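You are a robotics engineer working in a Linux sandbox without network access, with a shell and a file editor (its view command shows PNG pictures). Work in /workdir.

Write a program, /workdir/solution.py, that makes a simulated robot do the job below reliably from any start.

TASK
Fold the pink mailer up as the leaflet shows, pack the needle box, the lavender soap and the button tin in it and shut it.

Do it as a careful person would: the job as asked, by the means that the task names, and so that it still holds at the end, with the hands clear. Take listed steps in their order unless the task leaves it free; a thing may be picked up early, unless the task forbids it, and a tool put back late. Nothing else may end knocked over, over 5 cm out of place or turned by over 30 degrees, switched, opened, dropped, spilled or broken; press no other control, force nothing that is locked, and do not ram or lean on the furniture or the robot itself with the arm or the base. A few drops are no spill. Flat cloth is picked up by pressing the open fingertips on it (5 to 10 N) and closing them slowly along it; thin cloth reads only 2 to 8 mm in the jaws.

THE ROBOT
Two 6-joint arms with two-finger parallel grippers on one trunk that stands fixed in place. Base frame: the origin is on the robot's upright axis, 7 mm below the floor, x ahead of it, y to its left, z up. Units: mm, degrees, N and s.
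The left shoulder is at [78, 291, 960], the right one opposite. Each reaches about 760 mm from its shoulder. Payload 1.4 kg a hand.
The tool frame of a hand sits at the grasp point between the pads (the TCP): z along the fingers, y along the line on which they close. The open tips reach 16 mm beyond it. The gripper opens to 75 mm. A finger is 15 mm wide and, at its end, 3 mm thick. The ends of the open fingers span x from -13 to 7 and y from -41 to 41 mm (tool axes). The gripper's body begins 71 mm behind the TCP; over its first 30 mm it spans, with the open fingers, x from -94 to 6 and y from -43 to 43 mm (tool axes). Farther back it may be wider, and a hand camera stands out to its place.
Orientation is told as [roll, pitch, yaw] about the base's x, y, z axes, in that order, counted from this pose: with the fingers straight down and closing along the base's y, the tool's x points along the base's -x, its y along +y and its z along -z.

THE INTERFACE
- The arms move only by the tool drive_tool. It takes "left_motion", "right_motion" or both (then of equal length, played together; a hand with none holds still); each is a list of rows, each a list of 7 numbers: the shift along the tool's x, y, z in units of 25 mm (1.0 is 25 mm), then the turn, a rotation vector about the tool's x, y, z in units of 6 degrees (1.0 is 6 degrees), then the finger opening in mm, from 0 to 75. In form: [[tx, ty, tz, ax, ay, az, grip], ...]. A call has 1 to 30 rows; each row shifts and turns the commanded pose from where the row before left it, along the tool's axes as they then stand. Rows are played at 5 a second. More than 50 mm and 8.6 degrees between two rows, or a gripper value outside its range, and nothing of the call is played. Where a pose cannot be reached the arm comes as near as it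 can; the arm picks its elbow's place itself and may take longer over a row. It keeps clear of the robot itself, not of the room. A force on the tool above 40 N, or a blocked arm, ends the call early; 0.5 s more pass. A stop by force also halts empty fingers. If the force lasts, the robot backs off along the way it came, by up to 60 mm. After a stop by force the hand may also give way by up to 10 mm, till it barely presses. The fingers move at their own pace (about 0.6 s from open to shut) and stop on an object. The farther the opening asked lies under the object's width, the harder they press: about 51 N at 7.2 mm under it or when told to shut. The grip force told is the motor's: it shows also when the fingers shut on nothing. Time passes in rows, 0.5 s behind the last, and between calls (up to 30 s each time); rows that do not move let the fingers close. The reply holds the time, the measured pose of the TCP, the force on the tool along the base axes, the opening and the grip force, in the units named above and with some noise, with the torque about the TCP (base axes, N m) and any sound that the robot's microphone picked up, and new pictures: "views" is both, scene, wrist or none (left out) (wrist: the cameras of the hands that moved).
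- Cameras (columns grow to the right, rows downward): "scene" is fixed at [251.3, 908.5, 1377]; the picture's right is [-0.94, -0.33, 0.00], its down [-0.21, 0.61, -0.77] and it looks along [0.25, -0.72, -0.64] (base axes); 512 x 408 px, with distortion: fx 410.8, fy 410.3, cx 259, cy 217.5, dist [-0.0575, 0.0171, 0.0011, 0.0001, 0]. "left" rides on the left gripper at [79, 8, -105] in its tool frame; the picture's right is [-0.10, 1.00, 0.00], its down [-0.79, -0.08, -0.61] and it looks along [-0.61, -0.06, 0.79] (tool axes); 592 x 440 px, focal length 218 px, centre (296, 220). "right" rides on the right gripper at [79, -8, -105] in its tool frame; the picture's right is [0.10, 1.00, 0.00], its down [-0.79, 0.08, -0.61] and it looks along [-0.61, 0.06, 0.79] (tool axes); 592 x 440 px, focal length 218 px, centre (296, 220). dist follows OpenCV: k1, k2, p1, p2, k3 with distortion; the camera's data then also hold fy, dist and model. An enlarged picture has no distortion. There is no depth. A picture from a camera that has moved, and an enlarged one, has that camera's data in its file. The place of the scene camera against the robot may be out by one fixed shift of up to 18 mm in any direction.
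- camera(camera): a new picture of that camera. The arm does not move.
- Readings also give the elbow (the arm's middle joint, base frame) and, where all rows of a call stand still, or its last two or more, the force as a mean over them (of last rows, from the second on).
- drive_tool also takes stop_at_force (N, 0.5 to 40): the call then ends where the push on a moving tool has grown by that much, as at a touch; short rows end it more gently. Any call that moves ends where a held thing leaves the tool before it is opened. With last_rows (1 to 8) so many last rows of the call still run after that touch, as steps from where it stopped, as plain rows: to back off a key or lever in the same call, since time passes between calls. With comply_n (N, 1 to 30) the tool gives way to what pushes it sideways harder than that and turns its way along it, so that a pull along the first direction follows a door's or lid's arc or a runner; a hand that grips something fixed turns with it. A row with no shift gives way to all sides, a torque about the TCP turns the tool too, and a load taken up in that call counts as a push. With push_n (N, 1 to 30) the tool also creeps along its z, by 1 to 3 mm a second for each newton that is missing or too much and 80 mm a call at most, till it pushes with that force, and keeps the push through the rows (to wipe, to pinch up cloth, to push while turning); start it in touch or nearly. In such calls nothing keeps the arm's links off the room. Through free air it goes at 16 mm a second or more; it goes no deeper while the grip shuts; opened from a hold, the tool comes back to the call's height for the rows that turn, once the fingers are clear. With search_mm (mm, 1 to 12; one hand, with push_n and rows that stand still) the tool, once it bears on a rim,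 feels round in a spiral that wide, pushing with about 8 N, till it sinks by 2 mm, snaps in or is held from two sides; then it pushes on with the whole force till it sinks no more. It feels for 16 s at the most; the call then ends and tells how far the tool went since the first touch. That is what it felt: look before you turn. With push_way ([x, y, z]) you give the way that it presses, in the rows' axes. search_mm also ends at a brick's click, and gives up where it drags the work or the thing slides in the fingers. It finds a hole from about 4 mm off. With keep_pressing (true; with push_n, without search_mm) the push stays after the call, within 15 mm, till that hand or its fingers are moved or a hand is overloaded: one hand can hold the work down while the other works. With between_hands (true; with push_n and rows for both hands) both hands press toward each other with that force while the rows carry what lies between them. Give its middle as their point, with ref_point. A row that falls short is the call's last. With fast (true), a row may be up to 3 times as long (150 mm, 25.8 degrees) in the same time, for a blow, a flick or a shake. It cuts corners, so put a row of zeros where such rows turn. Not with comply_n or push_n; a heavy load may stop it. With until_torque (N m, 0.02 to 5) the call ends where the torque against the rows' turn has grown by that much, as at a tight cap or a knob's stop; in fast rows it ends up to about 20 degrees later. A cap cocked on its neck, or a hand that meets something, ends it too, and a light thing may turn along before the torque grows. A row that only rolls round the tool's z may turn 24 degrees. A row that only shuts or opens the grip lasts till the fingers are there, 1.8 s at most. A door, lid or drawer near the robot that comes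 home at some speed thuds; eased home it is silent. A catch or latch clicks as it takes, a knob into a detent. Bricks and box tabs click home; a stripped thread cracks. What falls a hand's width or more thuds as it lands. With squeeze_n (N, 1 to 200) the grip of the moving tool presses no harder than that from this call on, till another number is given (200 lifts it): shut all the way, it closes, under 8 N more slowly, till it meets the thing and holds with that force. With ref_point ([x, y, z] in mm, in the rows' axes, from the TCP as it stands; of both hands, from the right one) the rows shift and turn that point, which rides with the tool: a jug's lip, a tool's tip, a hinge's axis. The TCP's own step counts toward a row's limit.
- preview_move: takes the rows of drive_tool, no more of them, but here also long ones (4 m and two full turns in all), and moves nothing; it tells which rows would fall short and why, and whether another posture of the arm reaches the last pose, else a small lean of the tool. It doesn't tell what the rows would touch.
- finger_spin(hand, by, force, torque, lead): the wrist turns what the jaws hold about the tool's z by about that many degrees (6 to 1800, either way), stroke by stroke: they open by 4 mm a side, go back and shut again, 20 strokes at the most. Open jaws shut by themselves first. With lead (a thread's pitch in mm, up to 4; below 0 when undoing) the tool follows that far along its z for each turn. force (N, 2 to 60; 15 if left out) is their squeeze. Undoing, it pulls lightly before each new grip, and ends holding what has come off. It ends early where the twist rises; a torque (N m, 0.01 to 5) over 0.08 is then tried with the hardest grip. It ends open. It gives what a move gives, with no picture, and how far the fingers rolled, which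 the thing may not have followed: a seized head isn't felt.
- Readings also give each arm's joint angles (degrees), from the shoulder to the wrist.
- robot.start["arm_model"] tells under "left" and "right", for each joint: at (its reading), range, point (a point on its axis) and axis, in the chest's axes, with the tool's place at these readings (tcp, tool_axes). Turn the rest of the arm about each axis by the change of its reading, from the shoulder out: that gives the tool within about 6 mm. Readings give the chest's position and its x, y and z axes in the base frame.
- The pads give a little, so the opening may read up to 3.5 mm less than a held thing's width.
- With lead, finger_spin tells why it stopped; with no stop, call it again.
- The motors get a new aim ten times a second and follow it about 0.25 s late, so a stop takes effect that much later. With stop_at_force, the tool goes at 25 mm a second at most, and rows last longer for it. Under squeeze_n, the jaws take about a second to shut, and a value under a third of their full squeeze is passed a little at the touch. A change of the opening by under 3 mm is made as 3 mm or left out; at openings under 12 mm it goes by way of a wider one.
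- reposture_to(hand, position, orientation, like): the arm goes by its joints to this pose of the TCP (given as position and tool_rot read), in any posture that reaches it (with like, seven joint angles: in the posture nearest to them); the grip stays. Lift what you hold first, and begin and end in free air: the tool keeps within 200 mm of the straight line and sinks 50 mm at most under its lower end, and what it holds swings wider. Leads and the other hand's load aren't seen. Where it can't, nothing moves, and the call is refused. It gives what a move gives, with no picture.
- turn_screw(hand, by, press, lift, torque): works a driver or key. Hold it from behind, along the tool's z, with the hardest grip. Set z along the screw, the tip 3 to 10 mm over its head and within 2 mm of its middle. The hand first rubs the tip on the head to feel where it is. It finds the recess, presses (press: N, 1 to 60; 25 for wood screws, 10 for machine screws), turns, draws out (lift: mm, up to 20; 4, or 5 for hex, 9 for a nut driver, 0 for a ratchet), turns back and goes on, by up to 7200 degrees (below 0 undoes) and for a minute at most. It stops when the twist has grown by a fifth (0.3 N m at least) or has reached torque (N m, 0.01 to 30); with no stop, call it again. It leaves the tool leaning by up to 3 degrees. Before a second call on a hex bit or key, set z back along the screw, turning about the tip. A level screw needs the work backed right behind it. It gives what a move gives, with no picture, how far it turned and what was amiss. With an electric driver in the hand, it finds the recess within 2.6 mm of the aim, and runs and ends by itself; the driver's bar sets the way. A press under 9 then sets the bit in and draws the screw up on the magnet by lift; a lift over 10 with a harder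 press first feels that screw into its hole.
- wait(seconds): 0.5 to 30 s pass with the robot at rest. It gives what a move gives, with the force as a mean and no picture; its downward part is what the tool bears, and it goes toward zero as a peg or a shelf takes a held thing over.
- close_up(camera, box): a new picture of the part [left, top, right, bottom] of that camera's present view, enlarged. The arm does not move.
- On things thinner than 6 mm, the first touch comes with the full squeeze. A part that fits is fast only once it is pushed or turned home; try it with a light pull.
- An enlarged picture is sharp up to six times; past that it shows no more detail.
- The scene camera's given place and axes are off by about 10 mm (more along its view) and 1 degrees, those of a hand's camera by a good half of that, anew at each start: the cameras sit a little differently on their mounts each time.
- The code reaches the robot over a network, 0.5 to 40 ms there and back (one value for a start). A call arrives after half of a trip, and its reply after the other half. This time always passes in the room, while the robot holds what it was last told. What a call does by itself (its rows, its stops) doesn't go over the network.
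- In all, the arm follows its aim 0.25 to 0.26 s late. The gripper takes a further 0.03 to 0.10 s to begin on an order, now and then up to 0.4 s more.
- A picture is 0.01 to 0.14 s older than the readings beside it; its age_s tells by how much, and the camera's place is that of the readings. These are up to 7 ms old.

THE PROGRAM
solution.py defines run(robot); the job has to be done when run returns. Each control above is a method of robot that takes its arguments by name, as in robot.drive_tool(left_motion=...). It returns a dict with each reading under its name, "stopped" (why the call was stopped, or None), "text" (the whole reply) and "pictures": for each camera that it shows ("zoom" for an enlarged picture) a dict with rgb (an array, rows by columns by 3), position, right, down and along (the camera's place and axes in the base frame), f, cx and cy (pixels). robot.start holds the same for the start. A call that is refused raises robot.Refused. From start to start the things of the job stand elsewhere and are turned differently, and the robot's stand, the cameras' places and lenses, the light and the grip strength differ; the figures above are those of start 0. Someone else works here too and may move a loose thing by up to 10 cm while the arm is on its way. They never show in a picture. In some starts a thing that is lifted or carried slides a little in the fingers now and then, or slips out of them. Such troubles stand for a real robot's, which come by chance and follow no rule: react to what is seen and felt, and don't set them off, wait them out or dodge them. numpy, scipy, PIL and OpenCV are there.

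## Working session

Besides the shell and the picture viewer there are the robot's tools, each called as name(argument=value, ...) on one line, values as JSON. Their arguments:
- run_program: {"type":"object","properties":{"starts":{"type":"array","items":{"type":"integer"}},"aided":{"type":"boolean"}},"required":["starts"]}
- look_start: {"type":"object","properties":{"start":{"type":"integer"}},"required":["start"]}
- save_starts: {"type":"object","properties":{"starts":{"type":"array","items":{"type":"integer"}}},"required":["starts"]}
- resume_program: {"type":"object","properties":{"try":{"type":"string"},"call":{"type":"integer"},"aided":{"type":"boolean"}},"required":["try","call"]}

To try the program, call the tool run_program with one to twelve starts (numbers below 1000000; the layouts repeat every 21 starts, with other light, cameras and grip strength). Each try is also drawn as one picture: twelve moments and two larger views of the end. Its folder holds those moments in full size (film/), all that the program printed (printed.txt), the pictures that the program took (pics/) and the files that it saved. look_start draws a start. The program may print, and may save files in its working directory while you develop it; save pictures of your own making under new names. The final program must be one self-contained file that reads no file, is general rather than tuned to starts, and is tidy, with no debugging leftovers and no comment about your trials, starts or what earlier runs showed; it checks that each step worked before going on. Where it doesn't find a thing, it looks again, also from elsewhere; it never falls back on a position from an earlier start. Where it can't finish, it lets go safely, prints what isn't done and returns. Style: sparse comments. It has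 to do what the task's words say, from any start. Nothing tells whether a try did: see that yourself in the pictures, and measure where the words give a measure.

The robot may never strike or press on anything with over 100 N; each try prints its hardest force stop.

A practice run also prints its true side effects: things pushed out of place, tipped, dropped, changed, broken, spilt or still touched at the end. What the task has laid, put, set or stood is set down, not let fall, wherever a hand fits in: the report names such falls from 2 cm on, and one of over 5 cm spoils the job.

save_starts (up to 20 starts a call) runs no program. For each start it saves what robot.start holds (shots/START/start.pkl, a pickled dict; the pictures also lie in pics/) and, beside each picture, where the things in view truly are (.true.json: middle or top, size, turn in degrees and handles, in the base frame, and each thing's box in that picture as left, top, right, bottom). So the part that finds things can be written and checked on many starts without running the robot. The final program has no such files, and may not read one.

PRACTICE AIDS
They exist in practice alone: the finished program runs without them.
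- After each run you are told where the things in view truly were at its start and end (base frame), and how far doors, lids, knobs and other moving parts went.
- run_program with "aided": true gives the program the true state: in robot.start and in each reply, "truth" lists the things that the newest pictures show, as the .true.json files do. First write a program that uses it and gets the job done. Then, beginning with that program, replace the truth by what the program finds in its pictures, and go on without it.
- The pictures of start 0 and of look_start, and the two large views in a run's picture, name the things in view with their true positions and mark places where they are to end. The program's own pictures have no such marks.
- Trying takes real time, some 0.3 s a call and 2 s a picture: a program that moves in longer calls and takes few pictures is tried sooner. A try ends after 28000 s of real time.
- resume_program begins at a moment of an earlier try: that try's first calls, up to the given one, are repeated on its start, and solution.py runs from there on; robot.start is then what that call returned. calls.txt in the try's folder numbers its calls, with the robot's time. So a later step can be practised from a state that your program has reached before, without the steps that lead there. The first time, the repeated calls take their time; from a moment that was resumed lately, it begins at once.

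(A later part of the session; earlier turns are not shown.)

```bash
cd /workdir
cat exp/e20.py; python3 - <<'EOF'
s=open('src/55_strokes.py').read()
a=s.index('def clasping')
s=s[:a]+'''def leading(shapes, edge, push=lambda shape: 0 * Z):
    """A stroke that pinches a panel some way inside its edge and leads it through some shapes."""
    def point(shape, back=0, **more):
        place, outward, normal = rim(shape, edge)
        return dict(at=lambda tools: place - back * tools[..., 2], shape=shape, options=pinching(normal), steady=900,
                    touch=[edge[0], 'lid'], step=15, wish=lambda tools: (angle_to(tools[..., 2], -outward) / 25) ** 2,
                    **more)

    frames = [shape.on(edge[0], 0, 0)[1] for shape in shapes]
    led = [point(shape, turned=frame @ last.T, push=push(shape)) for shape, frame, last in zip(shapes[1:], frames[1:], frames)]
    return [point(shapes[0], 45, grip=40), point(shapes[0]), point(shapes[0], grip=0, rows=7), *led,
            point(shapes[-1], grip=40, rows=4, push=0 * Z), point(shapes[-1], 45)]


'''
open('src/55_strokes.py','w').write(s)

s=open('src/20_arm.py').read()
a=s.index('    def pressing');b=s.index('    def joints_for')
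s=s[:a]+'''    def pressing(self, way):
        """How hard the fingertips press one way, from how far they stand off their aim."""
        give = chain(self.side, self.q + np.degrees(torques(self.side, self.q, way) / STIFFNESS))[0] - self.reading[0]
        return self.push @ way + (self.aim[0] - self.tip) @ give / (give @ give)

'''+s[b:]
open('src/20_arm.py','w').write(s)

s=open('src/60_work.py').read()
a=s.index('    def follow');b=s.index('    def choose')
s=s[:a]+'''    def approach(self, arm, point):
        self.rig.move(arm, *self.travel(arm, point['q'], point.get('grip', 0)), point)
        self.rig.settle(arm, 2.5, 2)

    def guide(self, arm, path, most=2.0, **options):
        """Go along a path point by point, with as much of each push as the card turns out to take."""
        share = 1
        for point in path:
            push = point.get('push', 0 * Z)
            self.rig.move(arm, dict(point, push=share * push), **options)
            if push.any():
                share = np.clip(0.4 * share + 0.6 * arm.pressing(unit(push)) / np.linalg.norm(push), 0.3, most)
            self.note(arm, f'g{share:.2f}')

'''+s[b:]
open('src/60_work.py','w').write(s)

s=open('src/70_job.py').read()
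s=s.replace("        self.follow(arm, path[:2] + [dict(push=-3 * Z, rows=2)])","        self.approach(arm, path[0])\n        self.rig.move(arm, path[1], dict(push=-3 * Z, rows=2))")
a=s.index('    def shove');b=s.index('    def start_lid')
s=s[:a]+'''    def shove(self, strokes, spots, release, hold=14):
        """Fold a crease as far as a stroke goes, dwell there and ease back by some of its points."""
        _, arm, path = self.prepare(strokes, self.pins(spots, hold))
        self.approach(arm, path[0])
        self.guide(arm, path[1:] + [dict(path[-1], rows=14)])
        self.rig.move(arm, *[dict(point, push=0 * Z, step=20) for point in path[::-1][:release + 1]])

'''+s[b:]
s=s.replace(", extra=0)",")").replace(", extra=1)",")")
a=s.index('    def fold_back');b=s.index('    def fold_ear')
s=s[:a]+'''    def fold_back(self):
        now = self.mailer['back'], self.mailer['lid']
        folds = [*np.linspace(now, (100, -10), 4)[:-1], *np.linspace((100, -10), (160, -60), 4), (160, -60),
                 (125, -45), (92, -33)]
        shapes = [self.mailer.folded(dict(back=back, lid=lid)) for back, lid in folds]
        strokes = [leading(shapes, (('wing', s), (s * 108, 203), (s * 0.6, 0.8)), lambda shape: 4 * shape.on('back', 0, 0)[1][:, 2])
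                   for s in (-1, 1)]
        _, arm, path = self.prepare(strokes, self.pins([(s * u, v) for u, v in ((60, -40), (130, -35), (160, -10)) for s in (-1, 1)], 26))
        path[-5]['rows'] = 14
        self.approach(arm, path[0])
        self.guide(arm, path[1:], squeeze_n=40)

    def fold_front(self):
        shapes = [self.mailer.folded({'front': angle}) for angle in angles(self.mailer['front'], 160)]
        self.shove([shoving(shapes[:-3], ('front', (u, -129.3), (0, -1)), 3.5) + poking(shapes[-4:], 'front', (u, -114), 3.5)[2:]
                    for u in (-35, 35)], [(u, v) for v in (45, 80) for u in (0, 50, -50)], 4, 18)

'''+s[b:]
s=s.replace("def fold_ear(self, wall, side, end=140)","def fold_ear(self, wall, side, end=130)").replace("(side * 134, v * 82), 2)","(side * 127, v * 84), 1.6)")
a=s.index('    def open_lid');b=s.index('    def roll_side')
s=s[:a]+s[b:]
s=s.replace("[clasping(self.mailer, -side)])","self.pins([(-side * u, -15) for u in (70, 130)]))").replace("dict(zip(creases, values), front=92, back=92)","dict(zip(creases, values))")
s=s.replace("        self.follow(arm, path[:-7])\n","        self.approach(arm, path[0])\n        self.rig.move(arm, *path[1:-7])\n")
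a=s.index("        self.follow(*self.choose")
s=s[:a]+'''        arm, path = self.choose([leading(shapes, ('front', (u, -105), (0, -1))) for u in (-30, 30)])
        self.approach(arm, path[0])
        self.rig.move(arm, *path[1:-2], dict(rows=2), *path[-2:], squeeze_n=20)


'''
open('src/70_job.py','w').write(s)
EOF
cat > exp/e28.py <<'EOF'
def run(robot):
    rig,H,m=resume(robot,'040_start9/start_front')
    step(H,'fold_front',dry={'front':92})
    step(H,'raise_back',dry={'back':38})
    step(H,'fold_back',dry={'back':90,'lid':-33})
EOF
ls runs/040_start9/*.state; grep state runs/040_start9/printed.txt; ./build.sh exp/e28.py && python3 exp/dry.py
```

```text
def run(robot):
    rig,H,m=resume(robot,'039_start9/start_lid')
    def step(f,**dry):
        getattr(H,f)()
        if f=='start_front': H.let_go()
        peek(H,f);keep(H,f)
        if DRY:
            for k,v in dry.items(): m[k]=v
    if m['lid']<5: return
    step('start_front',front=28)
    step('fold_front',front=81)
    step('raise_back',back=50)
    step('fold_back',back=81)
runs/040_start9/fold_back.state
runs/040_start9/fold_front.state
runs/040_start9/raise_back.state
runs/040_start9/start_front.state
== state start_front call 58
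== state fold_front call 67
== state raise_back call 76
== state fold_back call 85
   plan [3, 2, 3, 2] 4 (1, 'right', True)
20 fold_front 
== state fold_front call 78
   plan [1, '-', '-', '-'] 90 ()Traceback (most recent call last):
  File "/workdir/exp/dry.py", line 28, in <module>
    run(fake);print('dry ok, sim time',round(fake.t))
    ~~~^^^^^^
  File "<string>", line 1356, in run
  File "<string>", line 1347, in step
  File "<string>", line 1204, in raise_back
  File "<string>", line 1188, in shove
  File "<string>", line 1116, in prepare
  File "<string>", line 1111, in share
Trouble: the hands do not reach
```

```bash
cd /workdir && cat runs/040_start9/printed.txt | cut -c1-150; sed -i 's/\[(u, v) for v in (-20, 0) for u in (0, 60, -60)\], 4)/[(u, v) for v in (-15, 10) for u in (0, 60, -60, 130, -130)], 4)/' src/70_job.py;  ./build.sh exp/e28.py && python3 exp/dry.py
```

```text
   plan [1, '-', '-', '-'] 1 (0, 'left', True)
6 top l [-86.2  61.9 224.7] e [2.2 1.2 1.7] F [-0.   1.9 -2.8]  T [428, -44, 775] y-31 t49 front=48 back=10 lid=35 w-=2
9 start_front T [438, -28, 732] y-31 t1 front=16 back=-1 lid=18
== state start_front call 58
   plan [2, 2, 3, 2] 4 (1, 'right', True)
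16 top r [ 36.2 -13.5  36. ] e [ 1.2 -2.5 -2.9] F [-0.7 -9.5  7.9]  T [438, -28, 732] y-31 front=141 lid=18 fe-=-12 fe+=-12
18 fold_front T [438, -28, 732] y-31 front=81 lid=18
== state fold_front call 67
   plan [1, '-', '-', '-'] 25 (0, 'left', True)
25 top l [-91.2  37.1 136.5] e [-2.8  0.7 -1.4] F [2.3 4.6 1.2]  T [437, -29, 732] y-30 front=80 back=79 lid=40 w-=6
27 raise_back T [437, -29, 732] y-30 front=80 back=38 lid=21 w-=1
== state raise_back call 76
   plan [1, 4, 3, 61] 11 (1, 'left', True)
34 top l [ 93.5 -62.9  78.4] e [5.1 0.2 7.9] F [-1.6  1.3  4.9]  T [437, -30, 732] y-30 front=79 back=134 lid=30
36 fold_back T [437, -30, 732] y-30 back=76 lid=22
== state fold_back call 85
   plan [3, 2, 3, 2] 4 (1, 'right', True)
20 fold_front 
== state fold_front call 78
   plan [1, '-', '-', '-'] 7 (0, 'left', True)
39 raise_back 
== state raise_back call 97
   plan ['-', '-', '-', '-'] 90 ()Traceback (most recent call last):
  File "/workdir/exp/dry.py", line 28, in <module>
    run(fake);print('dry ok, sim time',round(fake.t))
    ~~~^^^^^^
  File "<string>", line 1357, in run
  File "<string>", line 1347, in step
  File "<string>", line 1214, in fold_back
  File "<string>", line 1116, in prepare
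  File "<string>", line 1111, in share
Trouble: the hands do not reach
```

```bash
cd /workdir && cat > exp/feas.py <<'EOF'
exec(open('/workdir/exp/off.py').read())
class Done(Exception): pass
def job_at(pose,folds={},z=742):
    r=_R();r.start=pickle.load(open('/workdir/shots/0/start.pkl','rb'));rig=Rig(r)
    return Job(rig,Mailer([pose[0],pose[1],z,pose[2],0]+[0]*len(CREASES)).folded(folds))
def cost_of(step,pose,folds={},*args,verbose=False,why=False,z=742):
    H=job_at(pose,folds,z);sh=H.share
    def share(strokes,holds):
        if why:
            for i,pts in enumerate(strokes):
                for arm in H.rig.arms: print('  ',i,arm.side,[round(min(H.planner.stroke(arm,pts[:k+1])[0],99)) for k in range(len(pts))],[round(min(H.planner.stroke(arm,[p])[0],99)) for p in pts])
        raise Done(sh(strokes,holds))
    H.share=share
    try: getattr(H,step)(*args)
    except Done as d:
        n,arm,path,hold=d.args[0]
        if verbose: plan_of(H,(hold or [])+path)
    except Trouble: pass
EOF
cat > /tmp/t2.py <<'EOF'
exec(open('/workdir/exp/feas.py').read())
for pose in ((438,-28,-31),(400,0,-45),(410,20,-90)):
    print(pose);cost_of('fold_back',pose,dict(front=92,back=38,lid=20),why=True)
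EOF
python3 /tmp/t2.py
```

```text
(438, -28, -31)
   0 left [0, 0, 1, 1, 2, 2, 4, 30, 99, 99, 99, 99, 99, 99] [0, 0, 0, 1, 1, 1, 1, 9, 18, 18, 1, 1, 0, 0]
   0 right [99, 99, 99, 99, 99, 99, 99, 99, 99, 99, 99, 99, 99, 99] [99, 99, 99, 99, 99, 1, 0, 1, 1, 1, 99, 99, 99, 99]
   1 left [99, 99, 99, 99, 99, 99, 99, 99, 99, 99, 99, 99, 99, 99] [99, 99, 99, 99, 99, 99, 99, 99, 99, 99, 99, 99, 99, 99]
   1 right [99, 99, 99, 99, 99, 99, 99, 99, 99, 99, 99, 99, 99, 99] [99, 99, 99, 99, 99, 99, 99, 99, 2, 2, 99, 99, 99, 99]
   plan ['-', '-', '-', '-'] 90 ()
(400, 0, -45)
   0 left [0, 0, 1, 1, 2, 2, 4, 99, 99, 99, 99, 99, 99, 99] [0, 0, 0, 1, 1, 1, 1, 10, 99, 99, 1, 1, 0, 0]
   0 right [99, 99, 99, 99, 99, 99, 99, 99, 99, 99, 99, 99, 99, 99] [99, 99, 99, 99, 99, 99, 2, 1, 30, 30, 99, 99, 99, 99]
   1 left [99, 99, 99, 99, 99, 99, 99, 99, 99, 99, 99, 99, 99, 99] [99, 99, 99, 99, 99, 99, 99, 99, 99, 99, 99, 99, 99, 99]
   1 right [99, 99, 99, 99, 99, 99, 99, 99, 99, 99, 99, 99, 99, 99] [99, 99, 99, 99, 99, 99, 7, 1, 1, 1, 99, 99, 99, 99]
   plan ['-', '-', '-', '-'] 90 ()
(410, 20, -90)
   0 left [99, 99, 99, 99, 99, 99, 99, 99, 99, 99, 99, 99, 99, 99] [99, 99, 99, 4, 1, 1, 1, 0, 0, 0, 0, 99, 99, 99]
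   0 right [99, 99, 99, 99, 99, 99, 99, 99, 99, 99, 99, 99, 99, 99] [99, 99, 99, 99, 99, 99, 99, 99, 99, 99, 99, 99, 99, 99]
   1 left [99, 99, 99, 99, 99, 99, 99, 99, 99, 99, 99, 99, 99, 99] [99, 99, 99, 99, 99, 99, 99, 99, 30, 30, 99, 99, 99, 99]
   1 right [99, 99, 99, 99, 99, 99, 99, 99, 99, 99, 99, 99, 99, 99] [99, 7, 7, 2, 1, 1, 1, 1, 0, 0, 1, 2, 2, 99]
   plan ['-', '-', '-', '-'] 90 ()
```

```bash
cd /workdir && cat exp/lay.py | head -40; python3 exp/lay.py
```

```text
exec(open('/workdir/exp/off.py').read())
import json
ims=[]
for n in range(20):
    r=_R();r.start=pickle.load(open(f'/workdir/shots/{n}/start.pkl','rb'));rig=Rig(r);T={}
    for f in glob.glob(f'/workdir/shots/{n}/pics/*.true.json'):
        t=json.load(open(f));T.update({x['name']:x for x in (t if isinstance(t,list) else t['things'])})
    z=T['pink mailer']['centre'][2];v=View(r.start['pictures']['scene'],rig)
    x,y=np.meshgrid(np.arange(950,50,-3.),np.arange(700,-500,-3.),indexing='ij');px=v.project(np.dstack([x,y,0*x+z])).astype(np.float32)
    im=cv2.remap(v.rgb[...,::-1].copy(),px[...,0],px[...,1],cv2.INTER_LINEAR)
    P=lambda x,y:(int((700-y)/3),int((950-x)/3))
    for s in(300,-300): cv2.circle(im,P(60,s),520//3,(255,0,0),1)
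    cv2.line(im,P(185,420),P(185,-420),(0,0,255),1);cv2.drawMarker(im,P(400,0),(0,0,0));cv2.putText(im,f"{n} {T['pink mailer']['yaw']:.0f}",(5,20),0,.6,(0,255,255),2);ims.append(im)
grid(ims,4)
```

View /workdir/v/a.png

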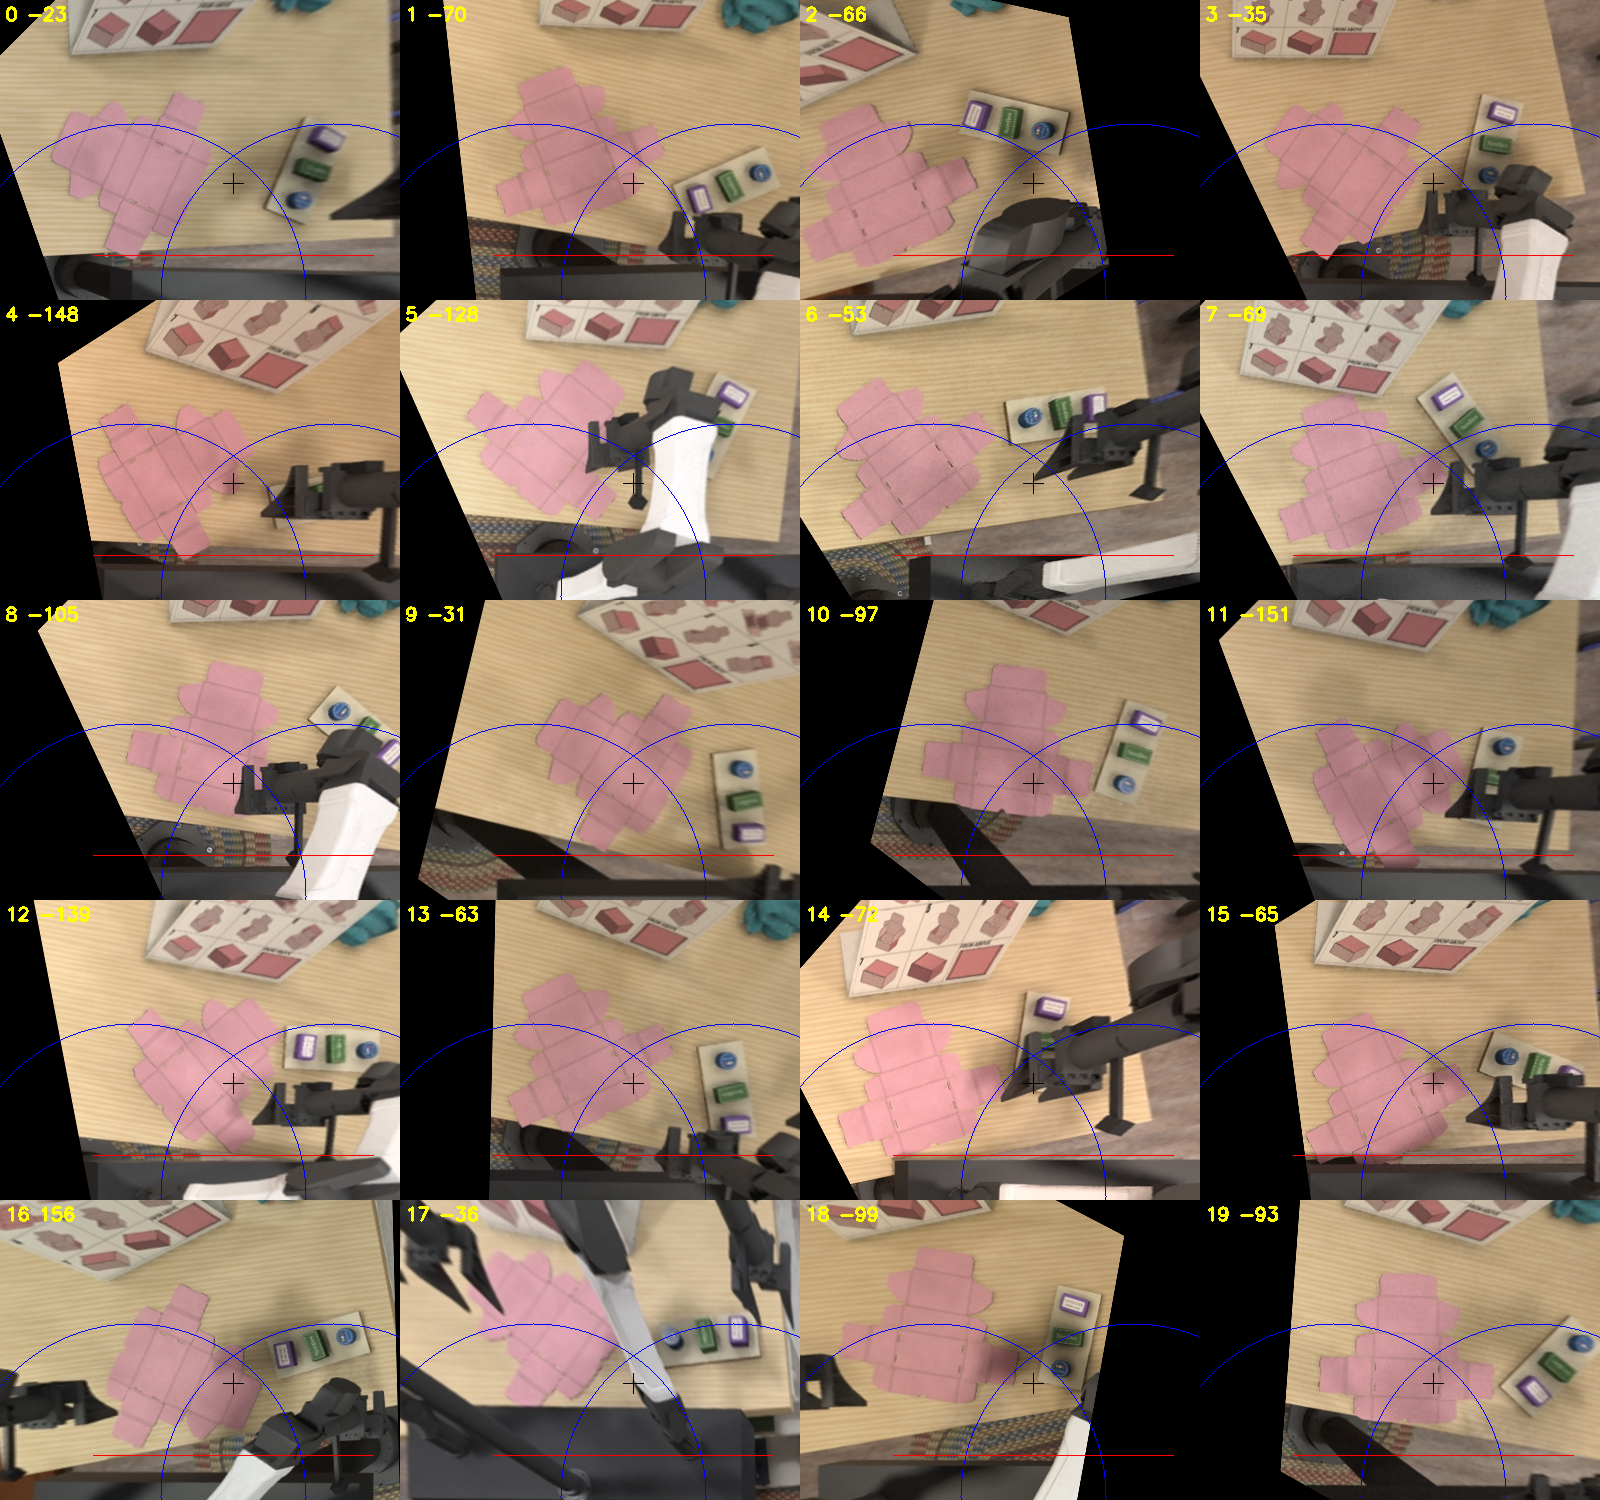

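```bash
cd /workdir && python3 - <<'EOF'
s=open('src/70_job.py').read()
a=s.index('    def raise_back');b=s.index('    def fold_front')
s=s[:a]+'''    def raise_back(self):
        shapes = [self.mailer.folded({'back': angle}) for angle in angles(self.mailer['back'], 95)]
        self.shove([shoving(shapes, edge, 1.4, step=20, reach=34) for edge in lid_edges()],
                   [(u, v) for v in (-15, 10) for u in (0, 60, -60, 130, -130)], 4)

    def fold_back(self):
        """Press the back wall right down; the lid meets the holding hand meanwhile and so is bent out of the way."""
        shapes = [self.mailer.folded(dict(back=angle, lid=min(self.mailer['lid'], 92 - angle)))
                  for angle in angles(self.mailer['back'], 158)]
        self.shove([poking(shapes, 'back', (u, 108), 5) for u in (-60, 0, 60)], [(u, -30) for u in (-65, 0, 65)], 4, 24)

'''+s[b:]
open('src/70_job.py','w').write(s)
s=open('src/55_strokes.py').read()
s=s.replace('''def leading(shapes, edge, push=lambda shape: 0 * Z):''','def leading(shapes, edge):').replace(", push=push(shape))",")").replace("[edge[0], 'lid']","[edge[0]]").replace("rows=4, push=0 * Z)","rows=4)")
open('src/55_strokes.py','w').write(s)
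EOF
cat > /tmp/t2.py <<'EOF'
exec(open('/workdir/exp/feas.py').read())
for pose in ((438,-28,-31),(400,100,-30),(400,150,0),(380,200,-20),(400,100,-60)):
    print(pose)
    cost_of('start_lid',pose)
    cost_of('start_front',pose,dict(lid=16))
    cost_of('fold_front',pose,dict(front=16,lid=18))
    cost_of('raise_back',pose,dict(front=80,lid=18))
    cost_of('fold_back',pose,dict(front=75,back=45,lid=20),verbose=pose[1]<0)
EOF
./build.sh exp/e28.py; time python3 /tmp/t2.py
```

```text
(438, -28, -31)
   plan [11, '-', 29, '-'] 14 (0, 'left', True)
   plan [1, '-', '-', '-'] 1 (0, 'left', True)
   plan [3, 2, 3, 2] 4 (1, 'right', True)
   plan [1, '-', '-', '-'] 6 (0, 'left', True)
   plan [5, '-', 5, '-', 22, '-'] 90 ()
(400, 100, -30)
   plan [8, '-', 16, '-'] 12 (0, 'left', True)
   plan [1, '-', '-', '-'] 2 (0, 'left', True)
   plan [2, 3, 2, 2] 3 (1, 'right', True)
   plan [1, '-', '-', '-'] 6 (0, 'left', True)
   plan [5, '-', 8, '-', '-', '-'] 90 ()
(400, 150, 0)
   plan [6, '-', 7, '-'] 12 (0, 'left', True)
   plan [1, '-', 40, '-'] 2 (0, 'left', True)
   plan [3, 2, 3, 2] 3 (0, 'right', True)
   plan [2, '-', 31, '-'] 84 (0, 'left', True)
   plan [6, '-', '-', '-', '-', '-'] 90 ()
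(380, 200, -20)
   plan [8, '-', 9, '-'] 16 (0, 'left', True)
   plan [1, '-', 59, '-'] 2 (0, 'left', True)
   plan [2, 2, 2, 2] 3 (1, 'right', True)
   plan [1, '-', 52, '-'] 57 (0, 'left', True)
   plan [5, '-', 30, '-', '-', '-'] 90 ()
(400, 100, -60)
   plan ['-', '-', '-', '-'] 90 ()
   plan [2, '-', '-', '-'] 2 (0, 'left', True)
   plan [4, 3, 3, 3] 7 (1, 'right', True)
   plan [1, '-', '-', '-'] 6 (0, 'left', True)
   plan [28, '-', '-', '-', '-', '-'] 90 ()
real	0m44.646s
user	1m3.318s
sys	0m0.248s
```

```bash
cd /workdir && python3 - <<'EOF'
s=open('src/70_job.py').read()
s=s.replace('''    def shove(self, strokes, spots, release, hold=14):''','''    def shove(self, strokes, holds, release=4):''').replace("self.prepare(strokes, self.pins(spots, hold))","self.prepare(strokes, holds)")
s=s.replace("[(u, -108) for u in (30, -30, 70, -70)], 9)","pins(self.mailer, [(u, -108) for u in (30, -30, 70, -70)]), 9)")
s=s.replace("[(u, v) for v in (-15, 10) for u in (0, 60, -60, 130, -130)], 4)","pins(self.mailer.folded({'front': 65}), [(u, v) for v in (-25, 0) for u in (0, 65, -65)], later=()))")
s=s.replace("[(u, -30) for u in (-65, 0, 65)], 4, 24)","\n                   pins(shapes[-1].folded(dict(front=55, lid=-55)), [(u, -30) for u in (-65, 0, 65)], 24, later=()))")
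s=s.replace("[(u, v) for v in (45, 80) for u in (0, 50, -50)], 4, 18)","pins(self.mailer, [(u, v) for v in (45, 80) for u in (0, 50, -50)], 18))")
s=s.replace("[(-side * u, -15) for u in (50, 75, 20, 130)], 3)","pins(self.mailer, [(-side * u, -15) for u in (50, 75, 20, 130)]), 3)")
s=s.replace("self.pins(","pins(self.mailer, ")
open('src/70_job.py','w').write(s)
s=open('src/60_work.py').read()
a=s.index('    def pins');b=s.index('    def approach')
s=s[:a]+s[b:]
a=s.index('def upright');b=s.index('class Hands')
s=s[:a]+s[b:]
open('src/60_work.py','w').write(s)
s=open('src/55_strokes.py').read()
s+='''def pins(shape, spots, force=14, **more):
    """Holds that press the shut fingertips on some spots of the flat card."""
    def upright(tools):
        return (angle_to(tools[..., 2], -Z) / 22) ** 2 + (tools[..., 2, 1] / 0.3) ** 2

    return [dict(at=shape.at(*spot, CARD / 2), push=-force * Z, shape=shape, wish=upright, **more) for spot in spots]


'''
open('src/55_strokes.py','w').write(s)
EOF
cat > /tmp/t2.py <<'EOF'
exec(open('/workdir/exp/feas.py').read())
for pose in ((438,-28,-31),(400,100,-30),(400,150,0),(380,200,-20),(400,100,-60)):
    print(pose)
    cost_of('raise_back',pose,dict(front=90,lid=18))
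    cost_of('fold_back',pose,dict(front=75,back=45,lid=20),verbose=pose[1]<0)
EOF
./build.sh exp/e28.py; time python3 /tmp/t2.py
```

```text
(438, -28, -31)
   plan [1, '-', '-', '-'] 2 (0, 'left', True)
   plan [5, '-', 5, '-', 22, '-'] 90 ()
(400, 100, -30)
   plan [1, '-', '-', '-'] 2 (0, 'left', True)
   plan [5, '-', 8, '-', '-', '-'] 90 ()
(400, 150, 0)
   plan [2, '-', 31, '-'] 3 (0, 'left', True)
   plan [6, '-', '-', '-', '-', '-'] 90 ()
(380, 200, -20)
   plan [1, '-', 52, '-'] 3 (0, 'left', True)
   plan [5, '-', 30, '-', '-', '-'] 90 ()
(400, 100, -60)
   plan [1, '-', '-', '-'] 2 (0, 'left', True)
   plan [28, '-', '-', '-', '-', '-'] 90 ()
real	0m12.807s
user	0m19.283s
sys	0m0.126s
```

```bash
cd /workdir && cat > /tmp/t3.py <<'EOF'
exec(open('/workdir/exp/feas.py').read())
H=job_at((400,100,-30),dict(front=75,back=45,lid=20))
def share(strokes,holds):
    for h in holds:
        c,p=H.planner.stroke(H.rig.right,[h],limit=500);print('hold',c);p and plan_of(H,p)
    for s in strokes[:2]:
        c,p=H.planner.stroke(H.rig.left,s);print(c);p and plan_of(H,p)
    raise Done
H.share=share
try: H.fold_back()
except Done: pass
EOF
python3 /tmp/t3.py
```

```text
hold 135.09854938065357
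      [-65.  -30.    1.4] z [ 0.1  0.1 -1. ] x [ 0.  -1.  -0.1] [59. 63. 58. 51. -7. -1.] -1
hold 152.70993796472106
      [ -0.  -30.    1.4] z [ 0.2  0.6 -0.8] x [-1.   0.1 -0.2] [ 45.  42. 118. -20.  -2.  74.] -1
hold 124.04091452435269
      [ 65.  -30.    1.4] z [ 0.2  0.6 -0.8] x [-0.9 -0.1 -0.4] [ 37.  44. 110. -14.   3.  53.] -1
5.028967854085173
      [-60.  105.2  24.2] z [ 0.5 -0.8 -0.3] x [-0.9 -0.4 -0.2] [ 13.  62.  87.  63. -66.  49.] -1
      [-60.   96.   33.4] z [ 0.5 -0.8 -0.3] x [-0.9 -0.4 -0.2] [ 12.  59.  90.  60. -67.  47.] -1
      [-60.   84.8  43.2] z [ 0.4 -0.7 -0.5] x [-0.9 -0.4 -0.2] [  9.  48. 101.  46. -59.  32.] -1
      [-60.   71.5  49.4] z [ 0.5 -0.6 -0.6] x [-0.9 -0.4 -0.3] [  4.  35. 115.  28. -50.  18.] -1
      [-60.   56.3  51.6] z [ 0.5 -0.6 -0.6] x [-0.9 -0.4 -0.3] [  2.  33. 118.  24. -50.  15.] -1
      [-60.   41.3  49.2] z [ 0.5 -0.6 -0.6] x [-0.9 -0.4 -0.3] [ -0.  32. 121.  20. -50.  12.] -1
      [-60.   27.6  42.7] z [ 0.5 -0.6 -0.6] x [-0.9 -0.4 -0.3] [ -2.  32. 124.  15. -49.   8.] -1
      [-60.   16.9  32.9] z [ 0.5 -0.6 -0.6] x [-0.9 -0.4 -0.3] [ -4.  33. 126.  10. -49.   6.] -1
      [-60.    9.5  21.2] z [ 0.5 -0.6 -0.6] x [-0.9 -0.4 -0.3] [ -5.  34. 127.   5. -49.   4.] -1
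8.462089096591951
      [ -0.  105.6  23.8] z [ 0.7 -0.7 -0.3] x [-0.7 -0.6 -0.2] [  9.  53. 106.   6. -69.  -1.] -1
      [-0.  95.7 33.7] z [ 0.6 -0.8 -0.2] x [-0.8 -0.6 -0.1] [  9.  62.  92.  29. -80.  13.] -1
      [-0.  84.3 43.5] z [ 0.5 -0.8 -0.3] x [-0.9 -0.5  0. ] [  6.  63.  81.  52. -69.  17.] -1
      [ 0.  70.7 49.6] z [ 0.4 -0.7 -0.5] x [-0.9 -0.5  0. ] [  3.  53.  91.  41. -60.   5.] -1
      [-0.  56.1 51.6] z [ 0.5 -0.6 -0.6] x [-0.8 -0.5 -0.1] [ -2.  42. 104.  25. -49.  -6.] -1
      [-0.  41.1 49.2] z [ 0.5 -0.6 -0.6] x [-0.8 -0.5 -0.1] [ -4.  41. 107.  21. -49.  -9.] -1
      [-0.  27.5 42.6] z [ 0.5 -0.6 -0.6] x [-0.8 -0.5 -0.1] [ -5.  41. 110.  17. -49. -11.] -1
      [ 0.  17.  33.1] z [ 0.5 -0.6 -0.6] x [-0.8 -0.5 -0.1] [ -7.  41. 112.  12. -48. -13.] -1
      [-0.   9.6 21.3] z [ 0.5 -0.6 -0.6] x [-0.8 -0.5 -0.1] [ -8.  43. 113.   8. -48. -15.] -1
```

```bash
cd /workdir && python3 - <<'EOF'
s=open('src/70_job.py').read()
s=s.replace("pins(self.mailer.folded({'front': 65}), [(u, v) for v in (-25, 0) for u in (0, 65, -65)], later=()))","pins(self.mailer, [(u, -42) for u in (0, 60, -60)]))")
s=s.replace("pins(shapes[-1].folded(dict(front=55, lid=-55)), [(u, -30) for u in (-65, 0, 65)], 24, later=())","pins(shapes[-1], [(u, -42) for u in (0, 60, -60)], 24)")
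s=s.replace("pins(self.mailer, [(u, v) for v in (45, 80) for u in (0, 50, -50)], 18))","pins(shapes[-1], [(u, 33) for u in (65, -65, 0)], 18))")
s=s.replace("self.mailer.folded({'front': angle}) for angle in angles(self.mailer['front'], 160)","self.mailer.folded(dict(front=angle, back=68)) for angle in angles(self.mailer['front'], 158)").replace("for u in (-35, 35)]","for u in (-50, 50)]")
open('src/70_job.py','w').write(s)
EOF
cat > /tmp/t2.py <<'EOF'
exec(open('/workdir/exp/feas.py').read())
for pose in ((438,-28,-31),(400,100,-30),(400,150,0),(380,200,-20),(400,100,-60)):
    print(pose)
    cost_of('raise_back',pose,dict(front=16,lid=18))
    cost_of('fold_back',pose,dict(front=16,back=45,lid=20))
    cost_of('fold_front',pose,dict(front=16,back=90,lid=-33),verbose=pose[1]<0)
EOF
./build.sh exp/e28.py; time python3 /tmp/t2.py
```

```text
(438, -28, -31)
   plan [1, '-', '-', '-'] 3 (0, 'left', True)
   plan [5, '-', 5, '-', 22, '-'] 12 (0, 'left', True)
   plan [3, 2, 3, 2] 4 (1, 'right', True)
      [-65.   33.    1.4] z [ 0.2 -0.  -1. ] x [-1.  -0.  -0.2] [-38.  48.  88.  34.   1.  -7.] -1
      [  50.  -131.3    0.3] z [-0.   0.8 -0.6] x [-1.  0.  0.] [ -1.  41. 133. -24.  42.  41.] -1
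      [  50.  -120.5    7. ] z [-0.   0.8 -0.6] x [-1.  0.  0.] [  0.  40. 132. -23.  41.  43.] -1
      [  50.  -111.1   27.3] z [-0.   0.8 -0.6] x [-1.  0.  0.] [  2.  36. 131. -20.  40.  45.] -1
      [ 50.  -96.7  44.5] z [-0.   0.8 -0.6] x [-1.  0.  0.] [  4.  33. 130. -17.  39.  47.] -1
      [ 50.  -80.3  54.9] z [-0.   0.8 -0.6] x [-1.  0.  0.] [  6.  32. 127. -15.  38.  50.] -1
      [ 50.  -61.4  59.6] z [-0.   0.8 -0.6] x [-1.  0.  0.] [  8.  33. 125. -15.  36.  52.] -1
      [ 50.  -42.1  58. ] z [-0.   0.8 -0.6] x [-1.  0.  0.] [ 11.  35. 122. -15.  35.  54.] -1
      [ 50.  -26.6  49.1] z [-0.   0.8 -0.6] x [-1.  0.  0.] [ 12.  38. 119. -16.  34.  56.] -1
      [ 50.  -13.1  37.7] z [-0.   0.8 -0.6] x [-1.  0.  0.] [ 14.  41. 117. -18.  33.  57.] -1
      [50.  -3.9 23.4] z [-0.   0.8 -0.6] x [-1.  0.  0.] [ 15.  45. 115. -20.  32.  58.] -1
(400, 100, -30)
   plan [1, '-', '-', '-'] 4 (0, 'left', True)
   plan [5, '-', 8, '-', '-', '-'] 13 (0, 'left', True)
   plan [3, 2, 2, 2] 4 (1, 'right', True)
(400, 150, 0)
   plan [2, '-', 31, '-'] 5 (0, 'left', True)
   plan [6, '-', '-', '-', '-', '-'] 14 (0, 'left', True)
   plan [3, 2, 3, 2] 3 (0, 'right', True)
(380, 200, -20)
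   plan [1, '-', 52, '-'] 4 (0, 'left', True)
   plan [5, '-', 30, '-', '-', '-'] 14 (0, 'left', True)
   plan [2, 2, 2, 2] 4 (1, 'right', True)
(400, 100, -60)
   plan [1, '-', '-', '-'] 4 (0, 'left', True)
   plan [28, '-', '-', '-', '-', '-'] 39 (0, 'left', True)
   plan [5, 3, 2, 3] 12 (1, 'right', True)
real	0m24.543s
user	0m40.437s
sys	0m0.297s
```

```bash
cd /workdir && cat > exp/e28.py <<'EOF'
def run(robot):
    rig,H,m=resume(robot,'040_start9/start_front')
    step(H,'raise_back',dry={'back':45})
    step(H,'fold_back',dry={'back':90,'lid':-33})
    step(H,'fold_front',dry={'front':92})
EOF
python3 - <<'EOF'
s=open('exp/dbg.py').read()
s=s.replace('''        return 'T '+(f"{[int(c) for c in m['centre']]} y{m['yaw']:.0f} "+(f"t{m['tilt']} " if m['tilt'] else '') if m['n']>=s.moved else '')+s.changes()''','''        p=f"{[int(c) for c in m['centre']]} y{m['yaw']:.0f} "+(f"t{m['tilt']} " if m['tilt'] else '')
        new=p!=s.__dict__.get('oldp');s.oldp=p
        return (p if new else '')+s.changes()''')
s=s.replace('''    print(rig.robot.n,tag,arm.side[0],m.local(arm.tip),'e',(arm.tip-arm.aim[0])@m.axes,'F',arm.felt@m.axes,''','''    I=lambda v:','.join(f'{x:.0f}' for x in v)
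    print(rig.robot.n+getattr(rig,'n0',0),tag,arm.side[0],I(m.local(arm.tip)),'e',I((arm.tip-arm.aim[0])@m.axes),'F',I(arm.felt@m.axes),''')
open('exp/dbg.py','w').write(s)
EOF
./build.sh exp/e28.py && python3 exp/dry.py
```

```text
   plan [1, '-', '-', '-'] 3 (0, 'left', True)
16 raise_back 
== state raise_back call 74
   plan [5, '-', 5, '-', 47, '-'] 12 (0, 'left', True)
34 fold_back 
== state fold_back call 92
   plan [3, 2, 3, 2] 4 (1, 'right', True)
54 fold_front 
== state fold_front call 112
dry ok, sim time 75
```

resume_program(try="040_start9", call=58, aided=true)

```text
start 9: the program crashed; ended at 212 s after 52 calls; force stops 0; side effects: swap box lid is still touched; picture: runs/051_start9/film.png
truly, at the start (base frame, mm): pink mailer middle [438.0, -27.0, 732.0], turned -31.0 degrees; needle box middle [362.0, -337.0, 746.0], turned 101.0 degrees; pink mailer inside top [440.0, -24.0, 733.0], turned -31.0 degrees; lavender soap middle [268.0, -349.0, 747.0], turned 92.0 degrees; button tin middle [457.0, -325.0, 747.0], turned 97.0 degrees; narrow cream board middle [362.0, -337.0, 734.0], turned 97.0 degrees; pink mailer left front ear middle [287.0, -43.0, 732.0], turned to -0.0 degrees (shut 90.0, open 0.0); pink mailer left wall top middle [288.0, 64.0, 732.0], turned to 0.0 degrees (shut 90.0, open 0.0); pink mailer left outer wall middle [322.0, 43.0, 732.0], turned to -0.0 degrees (shut 90.0, open 0.0); pink mailer left inner wall middle [255.0, 84.0, 732.0], turned to 0.0 degrees (shut 90.0, open 0.0); pink mailer front wall middle [389.0, -107.0, 732.0], turned to 0.0 degrees (shut 90.0, open 0.0); pink mailer left back ear middle [383.0, 113.0, 732.0], turned to 0.0 degrees (shut 90.0, open 0.0); pink mailer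 right front ear middle [493.0, -168.0, 732.0], turned to -0.0 degrees (shut 90.0, open 0.0); pink mailer back wall middle [486.0, 52.0, 732.0], turned to -0.0 degrees (shut 90.0, open 0.0); pink mailer left lid wing middle [436.0, 189.0, 732.0], turned to 0.0 degrees (shut 90.0, open 0.0); pink mailer right outer wall middle [553.0, -98.0, 732.0], turned to -0.0 degrees (shut 90.0, open 0.0)
truly, at the end (base frame, mm): pink mailer middle [409.0, -80.0, 732.0], turned -8.0 degrees; needle box middle [362.0, -337.0, 746.0], turned 101.0 degrees; pink mailer inside top [409.0, -76.0, 733.0], turned -8.0 degrees; lavender soap middle [268.0, -349.0, 747.0], turned 92.0 degrees; button tin middle [457.0, -325.0, 747.0], turned 97.0 degrees; pink mailer lid middle [430.0, 61.0, 824.0], turned to 20.5 degrees (shut 90.0, open 0.0); pink mailer back wall middle [421.0, 4.0, 754.0], turned to 38.2 degrees (shut 90.0, open 0.0); pink mailer left lid wing middle [317.0, 77.0, 824.0], turned to 1.3 degrees (shut 90.0, open 0.0); pink mailer left back ear middle [302.0, 21.0, 753.0], turned to -1.4 degrees (shut 90.0, open 0.0); pink mailer tuck flap middle [436.0, 105.0, 899.0], turned to 0.6 degrees (shut 90.0, open 0.0); pink mailer right lid wing middle [542.0, 44.0, 824.0], turned to -0.0 degrees (shut 90.0, open 0.0); pink mailer right back ear middle [540.0, -14.0, 753.0], turned to -1.0 degrees (shut 90.0, open 0.0); pink mailer left outer wall middle [275.0, -60.0, 732.0], turned to 0.0 degrees (shut 90.0, open 0.0); pink mailer right outer wall middle [542.0, -100.0, 732.0], turned to 0.0 degrees (shut 90.0, open 0.0); pink mailer front wall middle [395.0, -170.0, 745.0], turned to 21.5 degrees (shut 90.0, open 0.0); pink mailer left inner wall middle [197.0, -49.0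, 732.0], turned to -0.0 degrees (shut 90.0, open 0.0)
truly, parts that move: pink mailer left front ear turns from 90 (shut) to 0 (open) degrees: -0 at the start, -0 to -0 on the way, 0 at the end; pink mailer left wall top turns from 90 (shut) to 0 (open) degrees: 0 at the start, 0 to 0 on the way, -0 at the end; pink mailer left outer wall turns from 90 (shut) to 0 (open) degrees: -0 at the start, -0 to 3.6 on the way, 0 at the end; pink mailer left inner wall turns from 90 (shut) to 0 (open) degrees: 0 at the start, 0 to 0 on the way, -0 at the end; pink mailer front wall turns from 90 (shut) to 0 (open) degrees: 0 at the start, 0 to 48.1 on the way, 21.5 at the end; pink mailer left back ear turns from 90 (shut) to 0 (open) degrees: 0 at the start, -2.7 to 0.2 on the way, -1.4 at the end; pink mailer right front ear turns from 90 (shut) to 0 (open) degrees: -0 at the start, -0 to -0 on the way, 0 at the end; pink mailer back wall turns from 90 (shut) to 0 (open) degrees: -0 at the start, -1.4 to 67.6 on the way, 38.2 at the end
90 g0.63 l -64,73,47 e -4,-10,3 F 2,5,-4  [430, -33, 732] y-27 back=65
92 g0.40 l -69,62,49 e -9,-8,-1 F 2,5,-3  [424, -37, 732] y-23 
94 g0.44 l -67,58,42 e -7,3,-10 F 3,6,-4  [422, -39, 732] y-22 back=63
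96 g0.33 l -70,44,35 e -10,4,-14 F 3,6,-3  [417, -44, 732] y-18 
98 g0.30 l -71,35,26 e -11,7,-16 F -2,5,2  [414, -47, 732] y-15 back=59
100 g0.30 l -70,25,18 e -10,8,-15 F -2,4,3  [411, -49, 732] y-13 
102 g0.30 l -68,18,8 e -8,8,-13 F -1,4,2  [411, -50, 732] y-13 back=61
104 g0.30 l -68,18,8 e -8,8,-13 F -2,4,2  [411, -51, 732] y-13 
50 fold_back [410, -51, 732] y-13 back=49 lid=20
== state fold_back call 108
   plan [5, 2, 4, 2] 5 (1, 'right', True)
Traceback (most recent call last):
  File "solution.py", line 1354, in run
    step(H,'fold_front',dry={'front':92})
    ~~~~^^^^^^^^^^^^^^^^^^^^^^^^^^^^^^^^^
  File "solution.py", line 1344, in step
    name=f+''.join(str(x)[0] for x in a);getattr(H,f)(*a);peek(H,name);keep(H,name)
                                         ~~~~~~~~~~~~^^^^
  File "solution.py", line 1215, in fold_front
    self.shove([shoving(shapes[:-3], ('front', (u, -129.3), (0, -1)), 3.5) + poking(shapes[-4:], 'front', (u, -114), 3.5)[2:]
    ~~~~~~~~~~^^^^^^^^^^^^^^^^^^^^^^^^^^^^^^^^^^^^^^^^^^^^^^^^^^^^^^^^^^^^^^^^^^^^^^^^^^^^^^^^^^^^^^^^^^^^^^^^^^^^^^^^^^^^^^^
  File "solution.py", line 1187, in shove
    _, arm, path = self.prepare(strokes, holds)
                   ~~~~~~~~~~~~^^^^^^^^^^^^^^^^
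  File "solution.py", line 1129, in prepare
    self.rig.move(other, *self.travel(other, above, self.opening), *pinch, dict(at=point['at'], step=5),
                          ~~~~~~~~~~~^^^^^^^^^^^^^^^^^^^^^^^^^^^^
  File "solution.py", line 1066, in travel
    return self.planner.route(arm, q, self.mailer, grip)
           ~~~~~~~~~~~~~~~~~~^^^^^^^^^^^^^^^^^^^^^^^^^^^
  File "solution.py", line 861, in route
    stops, trail = [ends[0]], self.connect(ends, free)
                              ~~~~~~~~~~~~^^^^^^^^^^^^
  File "solution.py", line 886, in connect
    raise Trouble('a hand finds no free way')
<run_path>.Trouble: a hand finds no free way
```

```bash
cd /workdir && head -14 runs/051_start9/printed.txt; P=runs/051_start9/pics; python3 - <<'EOF'
import glob,cv2,numpy as np
f=sorted(glob.glob('/workdir/runs/051_start9/pics/*scene.png'))
ims=[cv2.resize(cv2.imread(x)[120:330,170:420],None,fx=1.6,fy=1.6,interpolation=cv2.INTER_CUBIC) for x in [f[i] for i in (3,6,9,10,11,13)]]
cv2.imwrite('/workdir/v/a.png',np.vstack([np.hstack(ims[:3]),np.hstack(ims[3:])]))
EOF
```

```text
   plan [1, '-', '-', '-'] 3 (0, 'left', True)
63 g1.00 l -97,220,-1 e -1,0,-0 F 2,3,-2  [438, -28, 732] y-31 front=16 lid=18
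65 g1.11 l -94,204,39 e -3,1,-0 F 1,4,-3  back=7 lid=31 w-=3
67 g1.21 l -93,179,78 e -3,0,-1 F 1,6,-2  [437, -28, 735] y-31 t3 back=12 lid=41 w-=5
69 g1.53 l -89,147,111 e -1,5,0 F 3,6,-1  [437, -29, 743] y-31 t11 back=15 lid=47 o-=2 o+=2
71 g1.79 l -89,107,129 e -1,3,-3 F 3,6,-1  [434, -33, 756] y-31 t26 front=26 back=22 lid=36 w-=3 o+=4
73 g2.00 l -93,69,133 e -5,5,-6 F 3,7,-0  [430, -40, 768] y-31 t39 front=39 back=24 lid=25 w-=5
75 g1.74 l -93,25,134 e -5,0,-2 F 2,5,2  [432, -38, 764] y-31 t35 front=35 back=67 lid=19 be-=-3 w-=1 be+=-2 o+=2
77 g1.49 l -93,25,132 e -4,1,-3 F 2,5,1  [432, -37, 764] y-31 t34 
23 raise_back [438, -28, 732] y-31 front=22 back=31 lid=22 o-=0 o+=0
== state raise_back call 81
   plan [43, '-', 90, '-', '-', '-'] 50 (0, 'left', True)
86 g1.00 l -61,104,18 e -1,1,-3 F 3,5,-5  
88 g0.88 l -62,88,36 e -2,-7,1 F 2,6,-6  [437, -28, 732] y-31 back=56
```

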